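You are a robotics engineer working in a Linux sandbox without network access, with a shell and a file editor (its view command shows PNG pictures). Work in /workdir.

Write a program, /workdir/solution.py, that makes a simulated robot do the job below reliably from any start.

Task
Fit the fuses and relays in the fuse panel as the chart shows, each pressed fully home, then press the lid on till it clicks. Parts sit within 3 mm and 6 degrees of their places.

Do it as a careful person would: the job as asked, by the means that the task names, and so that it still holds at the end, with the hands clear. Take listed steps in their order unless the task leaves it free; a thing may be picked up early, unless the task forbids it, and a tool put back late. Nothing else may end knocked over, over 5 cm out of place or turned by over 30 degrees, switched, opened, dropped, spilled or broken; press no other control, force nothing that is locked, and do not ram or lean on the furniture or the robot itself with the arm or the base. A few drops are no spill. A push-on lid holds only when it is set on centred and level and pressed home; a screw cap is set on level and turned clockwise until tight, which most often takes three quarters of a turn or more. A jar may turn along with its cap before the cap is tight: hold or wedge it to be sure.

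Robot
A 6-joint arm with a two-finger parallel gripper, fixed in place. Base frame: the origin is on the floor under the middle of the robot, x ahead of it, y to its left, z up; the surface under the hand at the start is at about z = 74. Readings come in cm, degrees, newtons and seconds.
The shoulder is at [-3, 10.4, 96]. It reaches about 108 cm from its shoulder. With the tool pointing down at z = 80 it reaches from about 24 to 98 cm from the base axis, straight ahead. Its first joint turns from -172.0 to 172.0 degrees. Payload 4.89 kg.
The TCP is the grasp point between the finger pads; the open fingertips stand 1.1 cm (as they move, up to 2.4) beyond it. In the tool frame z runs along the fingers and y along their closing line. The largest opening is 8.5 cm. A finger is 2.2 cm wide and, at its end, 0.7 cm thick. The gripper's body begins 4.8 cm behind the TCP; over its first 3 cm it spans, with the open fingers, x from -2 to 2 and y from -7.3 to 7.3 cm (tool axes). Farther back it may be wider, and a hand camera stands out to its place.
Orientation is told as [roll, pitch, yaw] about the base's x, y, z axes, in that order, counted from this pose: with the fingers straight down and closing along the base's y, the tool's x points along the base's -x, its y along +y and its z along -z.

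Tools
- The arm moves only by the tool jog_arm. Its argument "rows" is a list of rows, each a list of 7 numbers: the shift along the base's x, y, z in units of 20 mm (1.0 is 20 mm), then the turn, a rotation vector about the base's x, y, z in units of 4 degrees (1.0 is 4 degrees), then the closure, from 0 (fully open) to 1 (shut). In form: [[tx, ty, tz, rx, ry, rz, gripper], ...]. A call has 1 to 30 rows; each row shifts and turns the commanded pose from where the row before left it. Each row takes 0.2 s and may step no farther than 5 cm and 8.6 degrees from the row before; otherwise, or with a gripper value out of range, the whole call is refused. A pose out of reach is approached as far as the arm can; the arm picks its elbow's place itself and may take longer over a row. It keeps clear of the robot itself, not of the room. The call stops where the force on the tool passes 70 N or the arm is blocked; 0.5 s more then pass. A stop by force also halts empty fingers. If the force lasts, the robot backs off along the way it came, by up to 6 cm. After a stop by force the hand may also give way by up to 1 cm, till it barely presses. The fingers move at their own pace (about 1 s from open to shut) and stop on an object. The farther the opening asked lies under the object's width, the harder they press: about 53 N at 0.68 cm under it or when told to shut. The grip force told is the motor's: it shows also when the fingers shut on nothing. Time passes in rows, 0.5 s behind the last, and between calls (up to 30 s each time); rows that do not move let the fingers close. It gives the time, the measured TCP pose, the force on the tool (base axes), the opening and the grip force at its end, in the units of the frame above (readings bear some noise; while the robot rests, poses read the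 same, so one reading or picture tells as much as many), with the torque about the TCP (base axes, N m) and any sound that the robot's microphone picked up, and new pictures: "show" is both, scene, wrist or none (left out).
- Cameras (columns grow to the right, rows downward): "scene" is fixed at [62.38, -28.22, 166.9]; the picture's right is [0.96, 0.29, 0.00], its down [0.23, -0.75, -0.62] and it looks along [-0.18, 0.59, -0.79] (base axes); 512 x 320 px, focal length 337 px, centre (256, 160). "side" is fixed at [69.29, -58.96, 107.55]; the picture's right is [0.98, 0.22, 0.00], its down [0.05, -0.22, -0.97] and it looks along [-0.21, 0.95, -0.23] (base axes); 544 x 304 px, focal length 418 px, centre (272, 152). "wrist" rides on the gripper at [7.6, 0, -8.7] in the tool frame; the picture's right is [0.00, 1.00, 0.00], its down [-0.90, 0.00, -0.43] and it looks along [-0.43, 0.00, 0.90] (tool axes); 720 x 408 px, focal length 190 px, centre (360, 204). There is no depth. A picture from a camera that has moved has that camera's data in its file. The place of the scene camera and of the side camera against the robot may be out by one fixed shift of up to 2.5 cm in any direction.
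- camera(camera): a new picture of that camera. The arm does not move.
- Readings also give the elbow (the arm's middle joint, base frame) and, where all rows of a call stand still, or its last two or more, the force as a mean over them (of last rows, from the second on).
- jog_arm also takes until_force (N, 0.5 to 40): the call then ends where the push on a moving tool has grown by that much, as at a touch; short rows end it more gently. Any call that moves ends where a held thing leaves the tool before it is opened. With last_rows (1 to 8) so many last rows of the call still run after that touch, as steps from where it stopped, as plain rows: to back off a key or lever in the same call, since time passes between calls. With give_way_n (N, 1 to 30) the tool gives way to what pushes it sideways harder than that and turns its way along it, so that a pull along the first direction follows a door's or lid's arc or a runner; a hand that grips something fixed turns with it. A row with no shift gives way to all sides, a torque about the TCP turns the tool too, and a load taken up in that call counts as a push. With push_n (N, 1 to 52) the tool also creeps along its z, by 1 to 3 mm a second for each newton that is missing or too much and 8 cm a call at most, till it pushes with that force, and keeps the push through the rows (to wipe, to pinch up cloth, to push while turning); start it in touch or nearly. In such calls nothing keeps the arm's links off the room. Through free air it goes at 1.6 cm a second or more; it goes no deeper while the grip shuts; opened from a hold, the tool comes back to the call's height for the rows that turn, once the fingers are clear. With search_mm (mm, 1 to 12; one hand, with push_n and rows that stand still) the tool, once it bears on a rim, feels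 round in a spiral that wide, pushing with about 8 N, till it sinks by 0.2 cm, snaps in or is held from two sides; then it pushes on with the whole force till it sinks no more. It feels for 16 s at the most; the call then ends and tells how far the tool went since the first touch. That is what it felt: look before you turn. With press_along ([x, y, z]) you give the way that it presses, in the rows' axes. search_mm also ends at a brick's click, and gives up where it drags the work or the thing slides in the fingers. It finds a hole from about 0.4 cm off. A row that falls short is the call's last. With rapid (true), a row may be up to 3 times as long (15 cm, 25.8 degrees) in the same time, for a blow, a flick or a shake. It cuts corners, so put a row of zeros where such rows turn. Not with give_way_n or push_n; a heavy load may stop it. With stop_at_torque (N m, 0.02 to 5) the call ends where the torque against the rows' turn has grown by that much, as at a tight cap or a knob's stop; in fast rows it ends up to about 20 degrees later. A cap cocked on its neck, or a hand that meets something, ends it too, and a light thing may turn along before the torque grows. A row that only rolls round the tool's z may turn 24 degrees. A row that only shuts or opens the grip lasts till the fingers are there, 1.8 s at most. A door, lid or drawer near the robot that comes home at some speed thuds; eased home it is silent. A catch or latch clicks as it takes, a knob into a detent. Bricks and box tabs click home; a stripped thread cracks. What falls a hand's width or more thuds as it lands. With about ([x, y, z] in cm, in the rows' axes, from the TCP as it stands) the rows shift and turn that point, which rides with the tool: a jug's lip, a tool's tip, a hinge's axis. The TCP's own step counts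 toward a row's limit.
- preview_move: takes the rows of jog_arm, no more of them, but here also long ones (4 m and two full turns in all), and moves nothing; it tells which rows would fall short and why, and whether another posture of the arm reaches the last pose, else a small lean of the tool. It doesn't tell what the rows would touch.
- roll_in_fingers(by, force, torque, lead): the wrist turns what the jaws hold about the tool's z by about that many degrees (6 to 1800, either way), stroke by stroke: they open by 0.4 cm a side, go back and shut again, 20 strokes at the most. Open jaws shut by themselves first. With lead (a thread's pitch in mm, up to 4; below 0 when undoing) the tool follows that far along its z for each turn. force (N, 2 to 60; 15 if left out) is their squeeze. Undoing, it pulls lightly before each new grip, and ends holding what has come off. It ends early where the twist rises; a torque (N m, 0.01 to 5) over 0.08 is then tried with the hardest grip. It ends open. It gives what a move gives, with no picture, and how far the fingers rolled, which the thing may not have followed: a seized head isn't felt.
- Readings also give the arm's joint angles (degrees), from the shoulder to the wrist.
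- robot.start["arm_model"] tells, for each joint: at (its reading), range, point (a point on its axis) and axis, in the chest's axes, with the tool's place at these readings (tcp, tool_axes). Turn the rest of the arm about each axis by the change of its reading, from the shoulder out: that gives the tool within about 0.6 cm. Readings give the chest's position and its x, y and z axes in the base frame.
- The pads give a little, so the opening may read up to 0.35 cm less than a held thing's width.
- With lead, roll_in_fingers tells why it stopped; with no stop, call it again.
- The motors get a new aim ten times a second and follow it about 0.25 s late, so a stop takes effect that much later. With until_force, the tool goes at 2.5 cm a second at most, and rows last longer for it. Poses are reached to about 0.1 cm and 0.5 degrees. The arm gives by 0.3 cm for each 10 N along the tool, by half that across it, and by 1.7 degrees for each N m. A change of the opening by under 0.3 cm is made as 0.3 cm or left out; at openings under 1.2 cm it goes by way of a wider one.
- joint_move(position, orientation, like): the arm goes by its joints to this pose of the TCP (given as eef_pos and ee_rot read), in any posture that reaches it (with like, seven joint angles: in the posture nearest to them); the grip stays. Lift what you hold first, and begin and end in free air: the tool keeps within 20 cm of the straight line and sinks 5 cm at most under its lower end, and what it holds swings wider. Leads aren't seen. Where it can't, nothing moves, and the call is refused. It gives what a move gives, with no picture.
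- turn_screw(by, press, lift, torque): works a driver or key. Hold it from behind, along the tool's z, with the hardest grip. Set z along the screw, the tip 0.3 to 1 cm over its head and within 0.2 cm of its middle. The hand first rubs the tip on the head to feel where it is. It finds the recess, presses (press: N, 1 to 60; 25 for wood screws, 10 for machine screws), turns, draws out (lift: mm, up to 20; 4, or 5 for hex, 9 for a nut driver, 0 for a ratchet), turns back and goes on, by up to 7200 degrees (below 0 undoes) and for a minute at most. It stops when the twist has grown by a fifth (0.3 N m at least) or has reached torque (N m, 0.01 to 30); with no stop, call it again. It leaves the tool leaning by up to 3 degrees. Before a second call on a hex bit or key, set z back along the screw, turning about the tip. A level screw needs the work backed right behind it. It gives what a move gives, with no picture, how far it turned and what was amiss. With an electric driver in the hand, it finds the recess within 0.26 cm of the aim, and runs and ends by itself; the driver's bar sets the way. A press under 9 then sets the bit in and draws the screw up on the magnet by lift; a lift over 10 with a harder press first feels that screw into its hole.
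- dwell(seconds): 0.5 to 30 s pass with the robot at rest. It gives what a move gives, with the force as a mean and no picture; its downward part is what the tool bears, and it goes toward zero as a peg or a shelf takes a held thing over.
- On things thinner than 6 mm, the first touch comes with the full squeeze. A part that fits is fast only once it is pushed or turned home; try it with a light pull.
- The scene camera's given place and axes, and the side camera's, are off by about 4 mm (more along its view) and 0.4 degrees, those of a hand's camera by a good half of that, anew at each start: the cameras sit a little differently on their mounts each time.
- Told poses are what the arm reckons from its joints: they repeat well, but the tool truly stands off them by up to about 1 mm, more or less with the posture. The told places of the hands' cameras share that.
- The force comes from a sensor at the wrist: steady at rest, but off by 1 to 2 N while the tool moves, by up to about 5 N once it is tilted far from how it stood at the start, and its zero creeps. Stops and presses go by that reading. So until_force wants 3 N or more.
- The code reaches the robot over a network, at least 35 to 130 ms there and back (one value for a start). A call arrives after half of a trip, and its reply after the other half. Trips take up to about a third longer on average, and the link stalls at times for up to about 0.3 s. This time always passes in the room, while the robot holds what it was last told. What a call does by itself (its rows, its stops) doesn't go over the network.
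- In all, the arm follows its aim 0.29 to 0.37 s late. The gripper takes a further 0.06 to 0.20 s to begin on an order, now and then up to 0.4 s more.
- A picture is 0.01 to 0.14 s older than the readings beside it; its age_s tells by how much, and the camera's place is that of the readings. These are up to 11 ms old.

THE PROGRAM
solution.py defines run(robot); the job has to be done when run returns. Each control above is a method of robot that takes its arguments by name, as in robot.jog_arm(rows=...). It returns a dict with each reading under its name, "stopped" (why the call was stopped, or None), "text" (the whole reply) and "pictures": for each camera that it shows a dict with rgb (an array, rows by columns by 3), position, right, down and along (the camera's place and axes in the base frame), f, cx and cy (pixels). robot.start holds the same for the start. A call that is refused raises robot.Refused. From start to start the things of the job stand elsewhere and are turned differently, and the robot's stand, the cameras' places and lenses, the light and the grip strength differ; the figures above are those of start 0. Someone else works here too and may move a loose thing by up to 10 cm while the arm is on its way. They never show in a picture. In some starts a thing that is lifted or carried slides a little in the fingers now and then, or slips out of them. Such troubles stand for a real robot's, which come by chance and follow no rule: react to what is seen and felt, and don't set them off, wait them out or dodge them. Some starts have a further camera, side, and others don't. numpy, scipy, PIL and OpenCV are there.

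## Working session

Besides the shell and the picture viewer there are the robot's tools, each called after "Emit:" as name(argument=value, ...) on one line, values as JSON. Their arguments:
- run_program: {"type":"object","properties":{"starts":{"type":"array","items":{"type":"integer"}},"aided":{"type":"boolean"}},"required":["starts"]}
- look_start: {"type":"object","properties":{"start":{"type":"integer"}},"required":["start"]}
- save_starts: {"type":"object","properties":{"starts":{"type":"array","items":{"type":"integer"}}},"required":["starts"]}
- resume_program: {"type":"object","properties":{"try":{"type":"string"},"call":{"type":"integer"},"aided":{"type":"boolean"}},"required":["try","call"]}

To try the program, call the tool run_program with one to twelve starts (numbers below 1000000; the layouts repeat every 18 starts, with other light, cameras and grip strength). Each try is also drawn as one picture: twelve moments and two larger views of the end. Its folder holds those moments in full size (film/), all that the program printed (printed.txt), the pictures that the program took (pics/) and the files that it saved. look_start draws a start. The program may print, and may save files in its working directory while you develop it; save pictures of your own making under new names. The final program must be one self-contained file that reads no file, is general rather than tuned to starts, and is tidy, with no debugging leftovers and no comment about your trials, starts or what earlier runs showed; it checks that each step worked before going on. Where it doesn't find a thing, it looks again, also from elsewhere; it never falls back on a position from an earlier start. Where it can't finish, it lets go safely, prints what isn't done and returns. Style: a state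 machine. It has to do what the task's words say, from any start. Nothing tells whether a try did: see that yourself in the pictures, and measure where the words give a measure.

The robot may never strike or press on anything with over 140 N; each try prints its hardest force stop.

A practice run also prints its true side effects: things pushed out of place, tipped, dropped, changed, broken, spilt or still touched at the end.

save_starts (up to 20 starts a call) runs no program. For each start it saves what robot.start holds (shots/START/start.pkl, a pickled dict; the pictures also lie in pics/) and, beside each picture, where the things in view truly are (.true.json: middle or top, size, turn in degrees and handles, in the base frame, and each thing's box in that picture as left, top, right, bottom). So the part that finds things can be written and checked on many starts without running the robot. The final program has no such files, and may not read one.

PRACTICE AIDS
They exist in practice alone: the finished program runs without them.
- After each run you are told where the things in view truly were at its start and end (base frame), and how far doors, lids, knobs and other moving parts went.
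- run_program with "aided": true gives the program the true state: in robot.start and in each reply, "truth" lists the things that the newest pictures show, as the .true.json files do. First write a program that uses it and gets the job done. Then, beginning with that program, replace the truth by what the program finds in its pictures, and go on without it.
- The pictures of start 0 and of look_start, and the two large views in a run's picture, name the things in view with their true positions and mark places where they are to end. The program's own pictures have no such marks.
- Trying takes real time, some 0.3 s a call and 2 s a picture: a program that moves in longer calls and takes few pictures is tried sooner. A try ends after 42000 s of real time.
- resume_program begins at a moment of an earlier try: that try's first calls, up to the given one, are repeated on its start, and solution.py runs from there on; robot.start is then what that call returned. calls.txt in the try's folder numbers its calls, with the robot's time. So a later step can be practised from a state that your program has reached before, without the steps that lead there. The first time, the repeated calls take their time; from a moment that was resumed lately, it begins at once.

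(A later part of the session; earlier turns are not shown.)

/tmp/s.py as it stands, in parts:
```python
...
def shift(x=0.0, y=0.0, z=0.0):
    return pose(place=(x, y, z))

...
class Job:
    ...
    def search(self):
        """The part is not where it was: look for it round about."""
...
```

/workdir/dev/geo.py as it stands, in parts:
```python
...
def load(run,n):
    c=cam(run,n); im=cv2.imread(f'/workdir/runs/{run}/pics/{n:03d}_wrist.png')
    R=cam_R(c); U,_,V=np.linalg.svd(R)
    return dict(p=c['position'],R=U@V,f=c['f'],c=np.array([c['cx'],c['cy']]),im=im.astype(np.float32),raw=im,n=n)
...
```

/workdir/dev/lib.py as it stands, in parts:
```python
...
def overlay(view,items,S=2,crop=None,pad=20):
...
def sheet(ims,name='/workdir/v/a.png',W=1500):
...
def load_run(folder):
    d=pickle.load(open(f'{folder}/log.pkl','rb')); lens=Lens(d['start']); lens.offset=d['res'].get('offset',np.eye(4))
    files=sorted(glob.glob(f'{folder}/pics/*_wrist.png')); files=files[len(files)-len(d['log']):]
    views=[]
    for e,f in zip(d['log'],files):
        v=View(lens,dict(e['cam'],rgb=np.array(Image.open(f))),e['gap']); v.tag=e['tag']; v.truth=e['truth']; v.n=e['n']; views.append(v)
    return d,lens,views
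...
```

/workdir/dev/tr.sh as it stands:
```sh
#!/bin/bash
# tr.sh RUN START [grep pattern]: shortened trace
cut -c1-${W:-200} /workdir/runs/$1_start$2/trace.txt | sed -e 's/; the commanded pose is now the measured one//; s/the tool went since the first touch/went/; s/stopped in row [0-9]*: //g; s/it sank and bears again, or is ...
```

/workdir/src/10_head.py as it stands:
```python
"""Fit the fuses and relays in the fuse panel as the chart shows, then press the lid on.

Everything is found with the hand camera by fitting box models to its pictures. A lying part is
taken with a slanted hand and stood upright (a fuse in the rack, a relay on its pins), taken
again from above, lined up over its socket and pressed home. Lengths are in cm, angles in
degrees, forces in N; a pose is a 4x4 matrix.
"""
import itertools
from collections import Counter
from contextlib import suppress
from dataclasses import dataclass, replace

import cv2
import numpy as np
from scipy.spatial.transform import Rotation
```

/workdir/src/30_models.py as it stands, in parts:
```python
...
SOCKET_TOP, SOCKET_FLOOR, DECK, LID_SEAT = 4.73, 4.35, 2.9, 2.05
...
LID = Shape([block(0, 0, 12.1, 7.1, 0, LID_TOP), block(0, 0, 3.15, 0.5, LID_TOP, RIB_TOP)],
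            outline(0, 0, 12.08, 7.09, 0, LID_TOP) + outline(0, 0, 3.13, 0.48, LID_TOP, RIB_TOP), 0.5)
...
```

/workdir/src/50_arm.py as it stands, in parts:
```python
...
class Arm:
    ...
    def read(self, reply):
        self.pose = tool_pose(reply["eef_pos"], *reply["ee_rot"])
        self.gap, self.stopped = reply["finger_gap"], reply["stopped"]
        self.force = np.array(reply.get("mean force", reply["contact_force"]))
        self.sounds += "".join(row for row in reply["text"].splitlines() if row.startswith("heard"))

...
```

View /workdir/runs/013_start2/film.png

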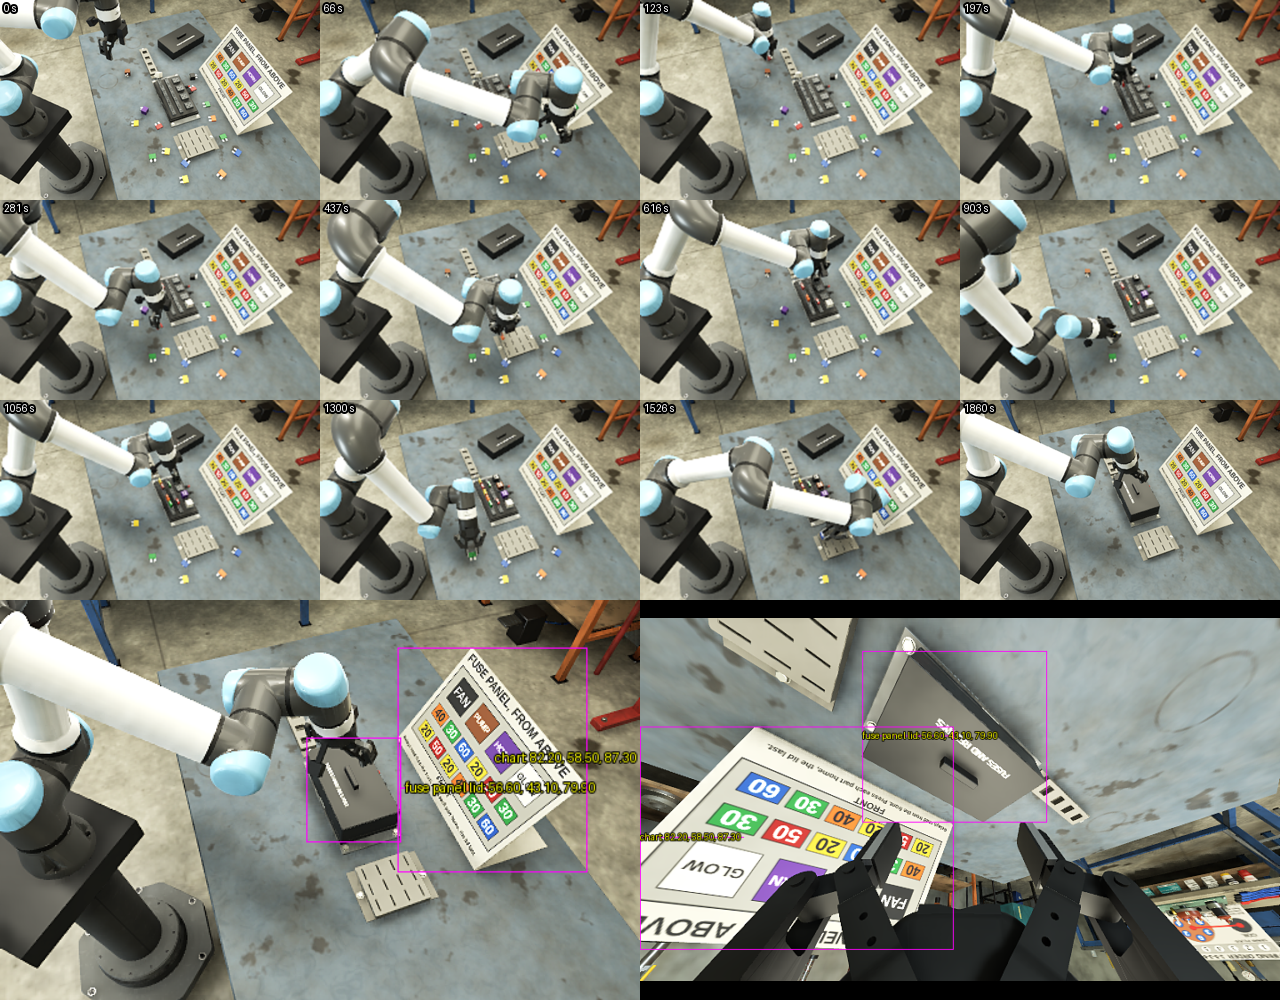

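```bash
cd /workdir && for s in 1 2 5; do dev/tr.sh 013 $s | tail -13 | cut -c1-160; done; cd dev; cat > v9.py <<'E'
from lib import *
ims=[]
for r in ('013_start2','013_start5'):
    d,lens,V=load_run('/workdir/runs/'+r); P=d['res']['panel']
    for v in V[-2:]:
        ims.append(overlay(v,[(LID,P@shift(z=LID_SEAT),(255,0,255))],3,True,14))
    print([ (t['name'],t['centre'],t['size'],t.get('tilt')) for v in V[-8:] for t in v.truth or [] if 'lid' in t['name']])
sheet(ims,W=1600)
E
python3 v9.py
```

```text
 lid hover 0.9 0.93 [0.01 -0. -0.01] 1 0 0.37
744 pic 164 t 1756.9 set_lid black lid set 0 mv 1
 hold [-0.2 0.06 0.02] [-0.22 -0.19 0.16] 0.83 1.19
 mark 748
 call 750 touch [2.9 -2.6 -0.2]
 touch [0.19 0.02 0.43] 
 call 751 went: [0.17, -0.21, -0.05] [-0.32 0.47 5.64]
 sought [0.21 -0.02 0.33] [-0.32 0.47 5.64] 
 call 752 heard: snap | touch [-3.1 -1.1 2.1]
 pushed [0.15 0.03 0.16] [-3.1 -1.1 2.1] heard: snap
754 pic 165 t 1797.7 check_lid black lid set 0 mv 1
 lid check 0.8 [0.03 -0.1 0.32] 0.72 True
758 pic 167 t 1807.2 finish black lid set 0 mv 1
 lid hover 0.87 0.93 [0.01 0.01 -0.01] 1 0 0.28
758 pic 167 t 1811.6 set_lid black lid set 0 mv 1
 hold [-0.09 -0.02 0.08] [-0.34 0.03 -0.06] 0.82 1.21
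 mark 761
 call 763 touch [-1.5 -1.9 -1.2]
 touch [-0.06 0.03 0.3 ] 
 call 764 went: [0.01, -0.13, -0.01] [-0.52 -0.92 5.72]
 sought [0.03 0.06 0.23] [-0.52 -0.92 5.72] 
 call 765 heard: snap | touch [-0.9 -1. 1.5]
 pushed [-0.03 0.06 0.12] [-0.9 -1. 1.5] heard: snap
767 pic 168 t 1849.8 check_lid black lid set 0 mv 1
 lid check 0.79 [0.02 -0.1 0.29] 0.71 True
771 pic 170 t 1858.9 finish black lid set 0 mv 1
 lid hover 0.88 0.84 [0.02 -0.01 0.01] 1 0 0.17
870 pic 188 t 2028.6 set_lid black lid set 0 mv 1
 hold [-0.3 0.05 0.02] [-0.22 -0.08 0.23] 0.64 1.2
 mark 873
 call 875 touch [1.9 -2.7 -2.4]
 touch [0.22 0. 0.45] 
 call 876 went: [0.08, -0.09, -0.05] | SANK [-0.83 -2.53
 sought [0.2 0.02 0.28] [-0.83 -2.53 6.67] 
 call 877 heard: snap | touch [-4.1 -0.5 2.2]
 pushed [0.2 -0.02 0.18] [-4.1 -0.5 2.2] heard: snap
879 pic 189 t 2056.0 check_lid black lid set 0 mv 1
 lid check 0.78 [0.04 -0.14 0.34] 0.75 True
883 pic 191 t 2065.4 finish black lid set 0 mv 1
[]
[]
```

View /workdir/v/a.png

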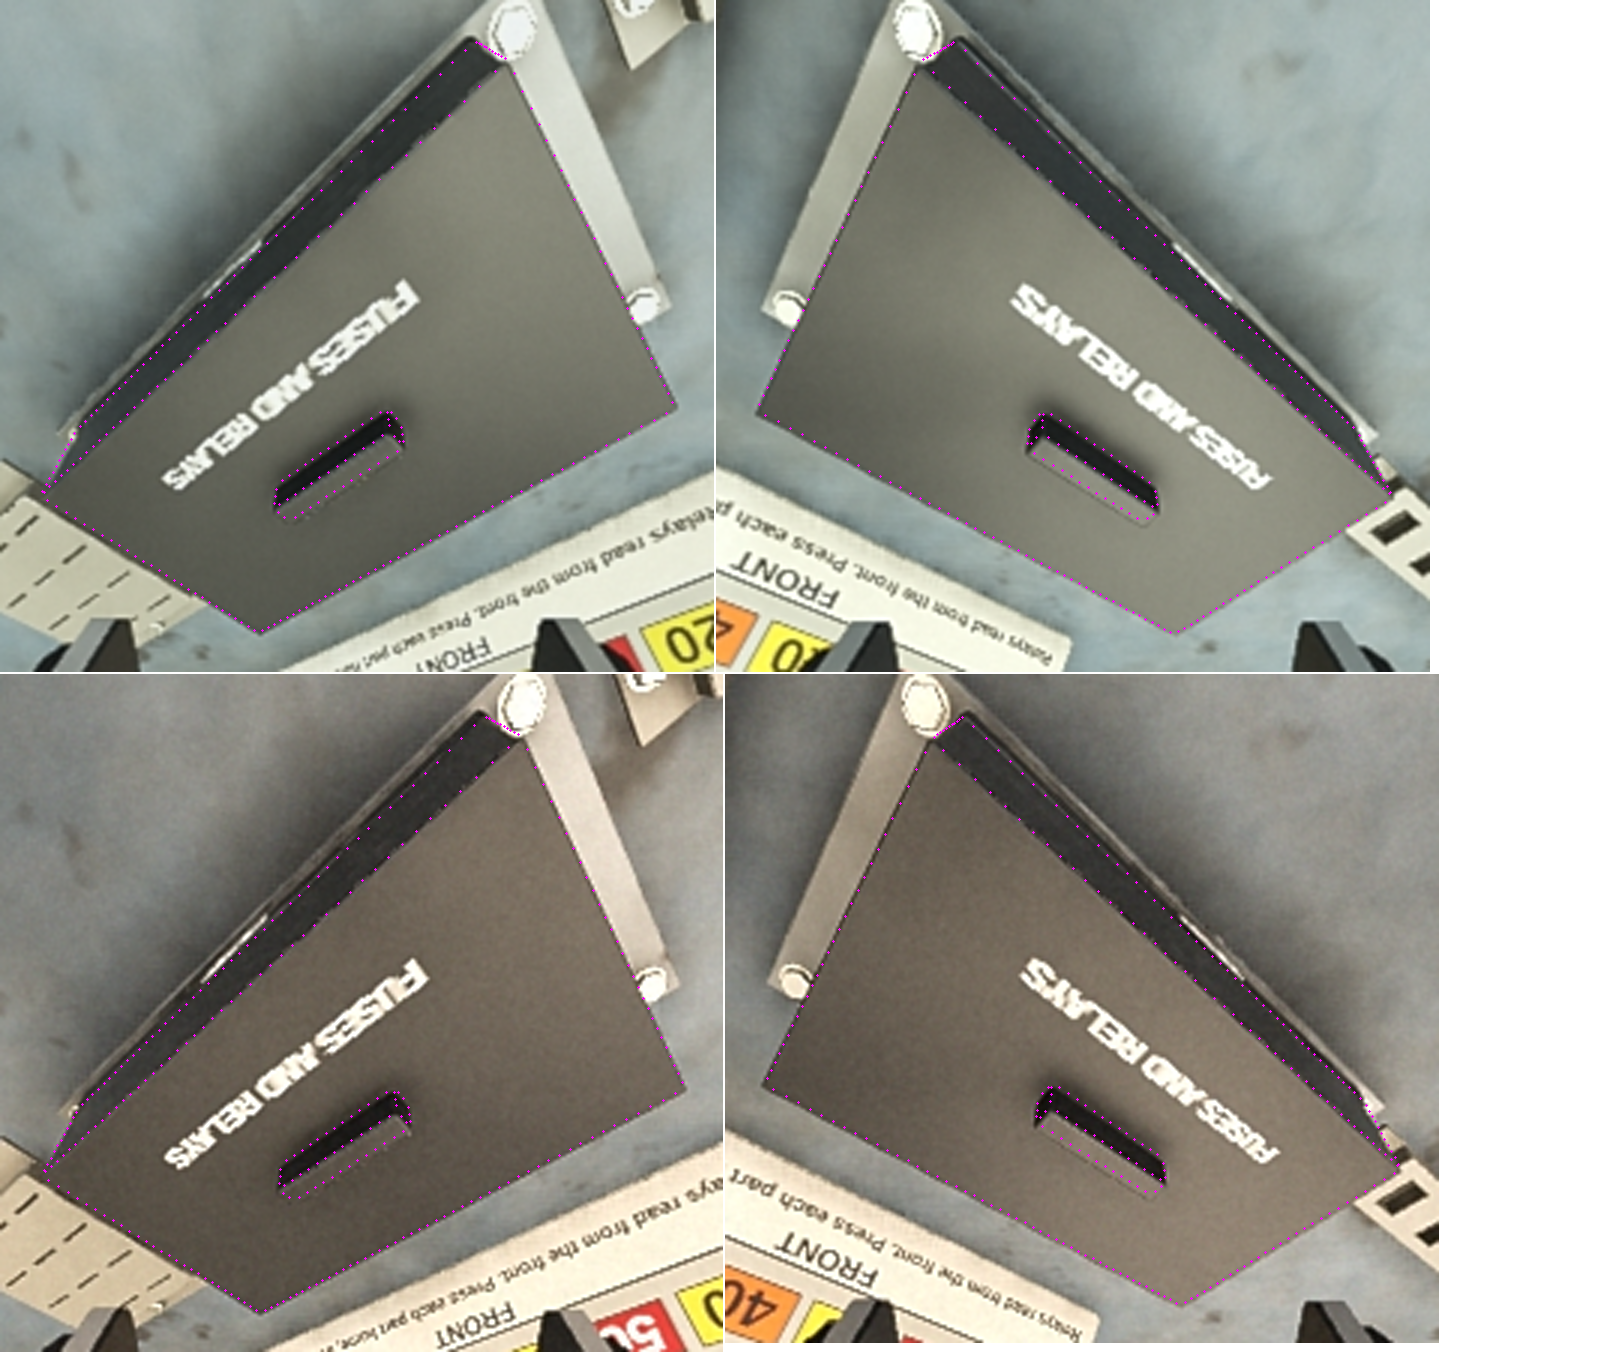

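```bash
cd /workdir && dev/tr.sh 013 8 | awk '/inspect/{show=($0~/(green|red) fuse/)} show' | grep -v -E "choose|key|line up|mark|^ call [0-9]+ touch|take |seated|sought|pushed|confirm" | awk '/^[0-9]+ pic/{n=$1} n>140' | cut -c1-110 | head -120
```

```text
151 pic 44 t 381.5 inspect green fuse set 0 mv 0
 refit 1 0.92 0.92 [11.53 -10.94 0.44] [-0.54 0.84 -0. ]
 refit 2 0.87 0.85 [11.55 -10.94 0.44] [-0.54 0.84 -0. ]
 grasp lay 0 4.12 1.16 0.0
160 pic 46 t 402.3 lay green fuse set 0 mv 1
 hold [0.03 0.03 0.07] [-0. -0. 0.05] 0.69 2.87
168 pic 47 t 421.0 inspect green fuse set 0 mv 1
 refit 1 0.88 0.89 [14.11 -16.74 -0.08] [0.11 -0.98 -0.16]
170 pic 48 t 427.2 inspect red fuse set 0 mv 0
 refit 1 0.9 0.9 [12.46 14.13 0.44] [-0.23 0.97 -0. ]
 blocked: no free way
172 pic 49 t 433.4 recover red fuse set 0 mv 0
173 pic 49 t 436.0 inspect red fuse set 1 mv 0
 refit 1 0.92 0.93 [12.53 14.23 0.41] [-0.23 0.91 0.35]
 refit 2 0.92 0.96 [12.47 14.12 0.44] [-0.23 0.97 -0. ]
 grasp lay 0 4.12 1.16 0.0
182 pic 51 t 453.7 lay red fuse set 1 mv 1
 hold [0.1 0.01 0.18] [-0.01 0.01 0.02] 0.68 2.87
190 pic 52 t 472.2 inspect red fuse set 1 mv 1
 refit 1 0.88 0.88 [-10.01 -14.97 0.45] [0.41 -0.91 0. ]
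 refit 2 0.76 0.73 [-9.98 -14.99 0.44] [0.41 -0.91 0. ]
 grasp stand 0 4.12 -0.46 40.0
199 pic 54 t 493.1 stand red fuse set 1 mv 2
 hold [0.07 0.04 -0.07] [-0. 0.05 -0.02] 0.75 2.87
 rack [-0.05 0.03 0.04] [0.7 1.2 1.4]
207 pic 55 t 511.2 inspect red fuse set 1 mv 2
 refit 1 0.75 0.76 [25.06 -5.09 2.83] [0. 0. 1.]
 refit 2 0.72 0.67 [25.07 -5.07 2.8 ] [0. 0. 1.]
 grasp insert 1 2.09 1.74 0.0
216 pic 57 t 534.9 insert red fuse set 1 mv 3
 hold [-0.02 0.04 0.06] [0.01 -0.02 -0.01] 0.67 0.87
 touch [0.02 0.02 1.12]
 call 222 went: [0.01, 0.02, -0.61] | heard: snap | SANK
353 pic 83 t 871.8 inspect green fuse set 0 mv 0
 refit 1 0.9 0.9 [5.56 -16.87 0.45] [1. -0.1 -0. ]
 refit 2 0.75 0.63 [5.58 -16.85 0.44] [1. -0.09 -0. ]
 grasp stand 0 4.12 -0.6 40.0
362 pic 85 t 893.2 stand green fuse set 0 mv 1
 hold [-0.03 0.06 0.05] [0. 0.02 -0.01] 0.67 2.87
 rack touch [-0.04 -0.05 0.76]
 call 368 went: [0.14, 0.06, -0.01] [0.3 1.8 8.34]
 rack [0.01 0.14 -0.17] [0.3 1.8 8.34]
371 pic 86 t 931.6 inspect green fuse set 0 mv 1
 refit 1 0.67 0.68 [21.2 -5.1 2.79] [0. 0. 1.]
 refit 2 0.62 0.57 [21.22 -5.08 2.77] [0. 0. 1.]
 grasp insert 1 2.09 1.73 0.0
380 pic 88 t 955.0 insert green fuse set 0 mv 2
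 hold [0.01 0.04 0.01] [0.01 -0. -0.01] 0.57 0.87
 touch [-0.02 0.05 1.14]
 call 386 went: [-0.07, 0.0, -1.19] | heard: snap | SANK
586 pic 133 t 1480.2 inspect green fuse set 0 mv 0
 refit 1 0.79 0.8 [34.13 18.61 0.43] [-0.73 0.68 0. ]
 refit 2 0.83 0.9 [34.2 18.67 0.43] [-0.73 0.68 0. ]
 grasp lay 2 5.8 -2.09 50.0
596 pic 135 t 1503.8 inspect green fuse set 1 mv 1
 refit 1 0.76 0.77 [34.48 18.93 0.43] [-0.67 0.74 0. ]
 refit 2 0.81 0.91 [34.55 19. 0.43] [-0.67 0.74 0. ]
 grasp lay 2 6.24 -2.04 50.0
606 pic 137 t 1530.1 inspect green fuse set 2 mv 2
 refit 1 0.4 0.4 [35.8 19.4 2.28] [-0.35 0.88 -0.33]
 refit 2 0.36 0.39 [36.13 19.49 2.07] [-0.56 0.82 -0.09]
611 pic 139 t 1543.3 search green fuse set 2 mv 2
 search 0.8 [36.19 21.32 0.43]
653 pic 149 t 1641.1 inspect red fuse set 3 mv 0
 refit 1 0.93 0.93 [16.65 3.09 0.34] [0.07 0.95 0.31]
655 pic 150 t 1644.7 inspect green fuse set 3 mv 1
 refit 1 0.86 0.86 [14.16 -16.75 -0.17] [0.12 -0.98 -0.18]
698 pic 158 t 1758.4 inspect green fuse set 3 mv 2
 refit 1 0.74 0.74 [36.16 21.26 0.43] [-0.55 0.83 -0. ]
700 pic 159 t 1763.4 inspect green fuse set 6 mv 2
 refit 1 0.79 0.79 [36.16 21.32 0.43] [-0.54 0.84 -0. ]
702 pic 160 t 1766.5 inspect red fuse set 6 mv 0
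 refit 1 0.93 0.93 [16.68 3.09 0.31] [0.07 0.95 0.31]
704 pic 161 t 1770.2 inspect green fuse set 6 mv 1
 refit 1 0.89 0.89 [14.16 -16.74 -0.2 ] [0.13 -0.97 -0.2 ]
706 pic 162 t 1775.3 inspect green fuse set 9 mv 1
 refit 1 0.89 0.89 [14.18 -16.73 -0.24] [0.14 -0.97 -0.22]
708 pic 163 t 1778.8 inspect red fuse set 9 mv 0
 refit 1 0.94 0.94 [16.67 3.1 0.26] [0.07 0.95 0.3 ]
710 pic 164 t 1784.1 inspect green fuse set 9 mv 2
 refit 1 0.78 0.78 [36.16 21.32 0.43] [-0.54 0.84 -0. ]
712 pic 165 t 1789.4 finish green fuse set 12 mv 2
```

```bash
cd /workdir && cat > dev/sum.py <<'E'
import sys,glob,re,collections,numpy as np
np.set_printoptions(precision=2,suppress=True)
vec=lambda s:[float(x) for x in re.search(r'\[([^\]]*)\]',s).group(1).split()]
S=collections.defaultdict(list)
for r in sorted(glob.glob(f'/workdir/runs/{sys.argv[1]}_start*'),key=lambda r:int(r.split('start')[1])):
    L=open(r+'/trace.txt').read().split('\n'); c=collections.Counter(); kind=''; worst={}
    for l in L:
        m=re.match(r'(\d+) pic \d+ t \S+ (\w+)(?: (\w+) (\w+) set (\d+) mv (\d+))?',l)
        if m:
            c[m[2]]+=1; st=m[2]; kind=m[4] or kind
            if m[5] and (int(m[5])>2 or int(m[6])>3): worst[m[3]+' '+m[4]]=(int(m[5]),int(m[6]))
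            continue
        w=l.split()
        if not w: continue
        if w[0] in('sought','pushed','touch') or w[0]=='rack': S[kind,' '.join(w[:2]) if w[1]=='touch' else w[0]].append(vec(l))
        if w[0]=='seated': S[w[2],'seated'].append([float(w[3]),float(w[4])])
        if w[0]=='hold': S[kind,'hold '+st].append(vec(l)+[float(w[-2])])
        if w[0]=='key' and kind=='relay': S[kind,'key'].append([float(w[1])])
        if w[0]=='blocked:': c['!'+' '.join(w[1:6])]+=1
        if w[0]=='pressed': c['pressed']+=1
    print(r.split('/')[-1],' '.join(f'{k}:{v}' for k,v in c.items() if k not in('choose','overview','calibrate','read_chart','finish','recover','take_lid','check_lid') or v>1 and k not in('choose','recover')),worst)
if len(sys.argv)>2:
  for k,v in sorted(S.items()):
    v=np.array(v); print(k,len(v),'med',np.median(v,0),'min',v.min(0),'max',v.max(0))
E
python3 dev/sum.py 013 x; cd dev; python3 - <<'E'
import pickle,glob,numpy as np,collections
for r in sorted(glob.glob('/workdir/runs/013_start*')):
    d=pickle.load(open(r+'/log.pkl','rb')); P=d['res']['panel']; last={}
    for e in d['log']:
        if e['tag'] in('check_panel','confirm'):
          for t in e['truth'] or []:
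            if t['centre'][2]>78.5: last[t['name'],round(t['centre'][0]/2),round(t['centre'][1]/2)]=t
    print(r[-10:],[(t['centre'][2],t['tilt']) for t in last.values() if 'relay' in t['name']],collections.Counter((t['centre'][2],t['tilt']) for t in last.values() if 'fuse' in t['name']))
E
```

```text
013_start0 survey:1 inspect:52 take:42 lay:8 stand:18 insert:16 confirm:15 !stopped in row 23: the:3 dropped:3 search:4 !no place to look from:9 {'blue fuse': (1, 4), 'white relay': (10, 0)}
013_start1 survey:1 inspect:41 take:40 lay:6 stand:16 insert:16 confirm:16 search:1 pressed:1 check_panel:1 find_lid:1 set_lid:1 {}
013_start2 survey:1 inspect:42 take:41 lay:8 stand:15 insert:16 confirm:16 !the arm fell short:1 search:1 check_panel:1 find_lid:1 set_lid:1 {}
013_start3 survey:1 inspect:46 take:46 stand:17 insert:16 confirm:16 lay:9 !stopped in row 4: the:1 dropped:2 search:1 check_panel:1 find_lid:2 take_lid:2 set_lid:2 !stopped in row 6: the:1 {'purple relay': (1, 4), 'yellow fuse': (4, 7)}
013_start5 survey:1 inspect:47 take:46 lay:11 stand:18 insert:18 confirm:17 search:1 check_panel:1 find_lid:1 set_lid:1 {'green fuse': (2, 4), 'white relay': (1, 4)}
013_start8 survey:1 inspect:52 take:50 stand:13 insert:14 !stopped in row 7: the:1 dropped:1 search:3 confirm:13 lay:5 !no free way:1 pressed:1 {'yellow fuse': (1, 4), 'red fuse': (9, 0), 'green fuse': (12, 2), 'white relay': (3, 2)}
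('fuse', 'hold insert') 70 med [-0.04  0.    0.04  0.65] min [-0.5  -0.06 -0.07  0.45] max [1.17 0.08 1.04 0.75]
('fuse', 'hold lay') 42 med [-0.04  0.    0.07  0.81] min [-0.22 -0.05 -0.02  0.5 ] max [0.1  0.06 0.35 1.05]
('fuse', 'hold stand') 71 med [0.   0.01 0.03 0.72] min [-0.24 -0.06 -0.18  0.45] max [0.2  0.06 0.42 0.87]
('fuse', 'pushed') 70 med [-0.01 -0.02 -0.08] min [-0.81 -0.12 -0.56] max [0.5  0.12 0.11]
('fuse', 'rack') 71 med [ 0.01  0.   -0.1 ] min [-0.07 -0.14 -0.57] max [0.14 0.21 0.26]
('fuse', 'rack touch') 10 med [0.01 0.   0.79] min [-0.04 -0.05  0.15] max [0.07 0.05 1.37]
('fuse', 'seated') 119 med [0.74 0.02] min [ 0.12 -0.19] max [0.86 0.53]
('fuse', 'sought') 70 med [-0.01 -0.03 -0.06] min [-0.82 -0.12 -0.56] max [0.49 0.13 0.46]
('fuse', 'touch') 70 med [0.01 0.01 1.03] min [-0.12 -0.09  0.94] max [0.09 0.1  1.26]
('lid', 'hold set_lid') 4 med [-0.15  0.03  0.02  0.82] min [-0.3  -0.02  0.02  0.64] max [-0.05  0.06  0.08  0.88]
('lid', 'pushed') 4 med [0.15 0.   0.15] min [-0.03 -0.05  0.12] max [0.2  0.06 0.18]
('lid', 'sought') 4 med [0.17 0.02 0.27] min [ 0.03 -0.02  0.23] max [0.21 0.06 0.33]
('lid', 'touch') 4 med [0.12 0.03 0.41] min [-0.06  0.    0.3 ] max [0.22 0.03 0.45]
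('relay', 'hold insert') 24 med [0.   0.01 0.04 0.74] min [-0.12 -0.04 -0.04  0.33] max [0.07 0.04 0.94 1.01]
('relay', 'hold lay') 5 med [0.01 0.01 0.03 0.78] min [-0.09 -0.02  0.02  0.59] max [0.02 0.04 0.1  0.88]
('relay', 'hold stand') 23 med [-0.01  0.01  0.03  0.8 ] min [-0.3  -0.02 -0.14  0.45] max [0.11 0.05 0.35 1.02]
('relay', 'key') 50 med [2.2] min [1.82] max [2.49]
('relay', 'pushed') 23 med [0.02 0.03 0.04] min [-0.1  -0.08 -0.16] max [0.11 0.14 0.42]
('relay', 'seated') 39 med [0.82 0.05] min [ 0.52 -0.05] max [1.01 0.29]
('relay', 'sought') 23 med [0.01 0.02 0.44] min [-0.11 -0.12 -0.08] max [0.11 0.11 0.67]
('relay', 'touch') 23 med [0.   0.02 1.  ] min [-0.11 -0.09  0.9 ] max [0.1  0.1  1.16]
013_start0 [(79.2, 3), (79.1, 0), (79.2, 2)] Counter({(78.9, 0): 11, (78.9, 1): 1})
013_start1 [(79.2, 3), (79.2, 2), (79.1, 0), (79.1, 0)] Counter({(78.9, 0): 12})
013_start2 [(79.1, 0), (79.1, 0), (79.1, 1), (79.2, 3)] Counter({(78.9, 0): 11, (78.9, 2): 1})
013_start3 [(79.2, 2), (79.2, 3), (79.2, 2), (79.2, 2)] Counter({(78.9, 0): 10, (78.9, 1): 2})
013_start5 [(79.1, 0), (79.1, 0), (79.2, 3), (79.2, 2)] Counter({(78.9, 0): 12, (79.2, 90): 1})
013_start8 [(79.2, 2), (79.2, 1), (79.2, 1), (79.5, 3)] Counter({(78.9, 0): 9})
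```

```bash
cd /workdir && ls && wc -l src/*.py dev/*.py && cat build.sh
```

```text
__pycache__
build.sh
dev
pics
runs
shots
solution.py
src
start0
v
    16 src/10_head.py
   161 src/20_geometry.py
   140 src/30_models.py
   277 src/40_vision.py
   103 src/45_finding.py
   184 src/47_parts.py
   201 src/50_arm.py
    77 src/55_scene.py
    30 src/60_looking.py
   196 src/65_planning.py
   629 src/70_job.py
    39 dev/base.py
    11 dev/data.py
    29 dev/ex1.py
    55 dev/ex2.py
    15 dev/ex3.py
    48 dev/ex4.py
    22 dev/g_chart.py
    29 dev/g_panel.py
    11 dev/g_parts.py
    34 dev/g_parts2.py
    35 dev/g_rest.py
   106 dev/geo.py
    48 dev/lib.py
     1 dev/opt.py
    10 dev/st.py
    24 dev/sum.py
    12 dev/t_find.py
    16 dev/t_hand.py
    17 dev/t_parts.py
    34 dev/t_plan.py
    15 dev/t_survey.py
    14 dev/tail_log.py
    55 dev/tail_run.py
    27 dev/tri.py
     6 dev/truth.py
     7 dev/up.py
    10 dev/v1.py
    19 dev/v2.py
    12 dev/v3.py
    16 dev/v4.py
    18 dev/v5.py
     8 dev/v6.py
     8 dev/v7.py
     7 dev/v8.py
     8 dev/v9.py
  2840 total
#!/bin/bash
# ./build.sh [dev tails...]
cd /workdir; (for f in src/*.py "$@"; do cat $f; [ $f != src/10_head.py ] && echo; done) | cat -s > /tmp/s.py
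python3 - <<'P'
import re
s=open('/tmp/s.py').read()
s=re.sub(r'\n+(?=(def |class |@dataclass|# -----.*\n# \w))',lambda m:'\n\n\n',s)
s=re.sub(r'(@dataclass[^\n]*)\n+',r'\1\n',s)
out=[];lines=s.split('\n');top=''
for i,l in enumerate(lines):
    if l and not l[0].isspace() and not l.startswith((')',']')):
        if top.startswith(('def ','class ')) and out[-1]=='' and out[-2]!='': out.append('')
        top=l
    out.append(l)
open('/workdir/solution.py','w').write('\n'.join(out).rstrip()+'\n')
P
python3 -m py_compile solution.py && wc -l solution.py
```

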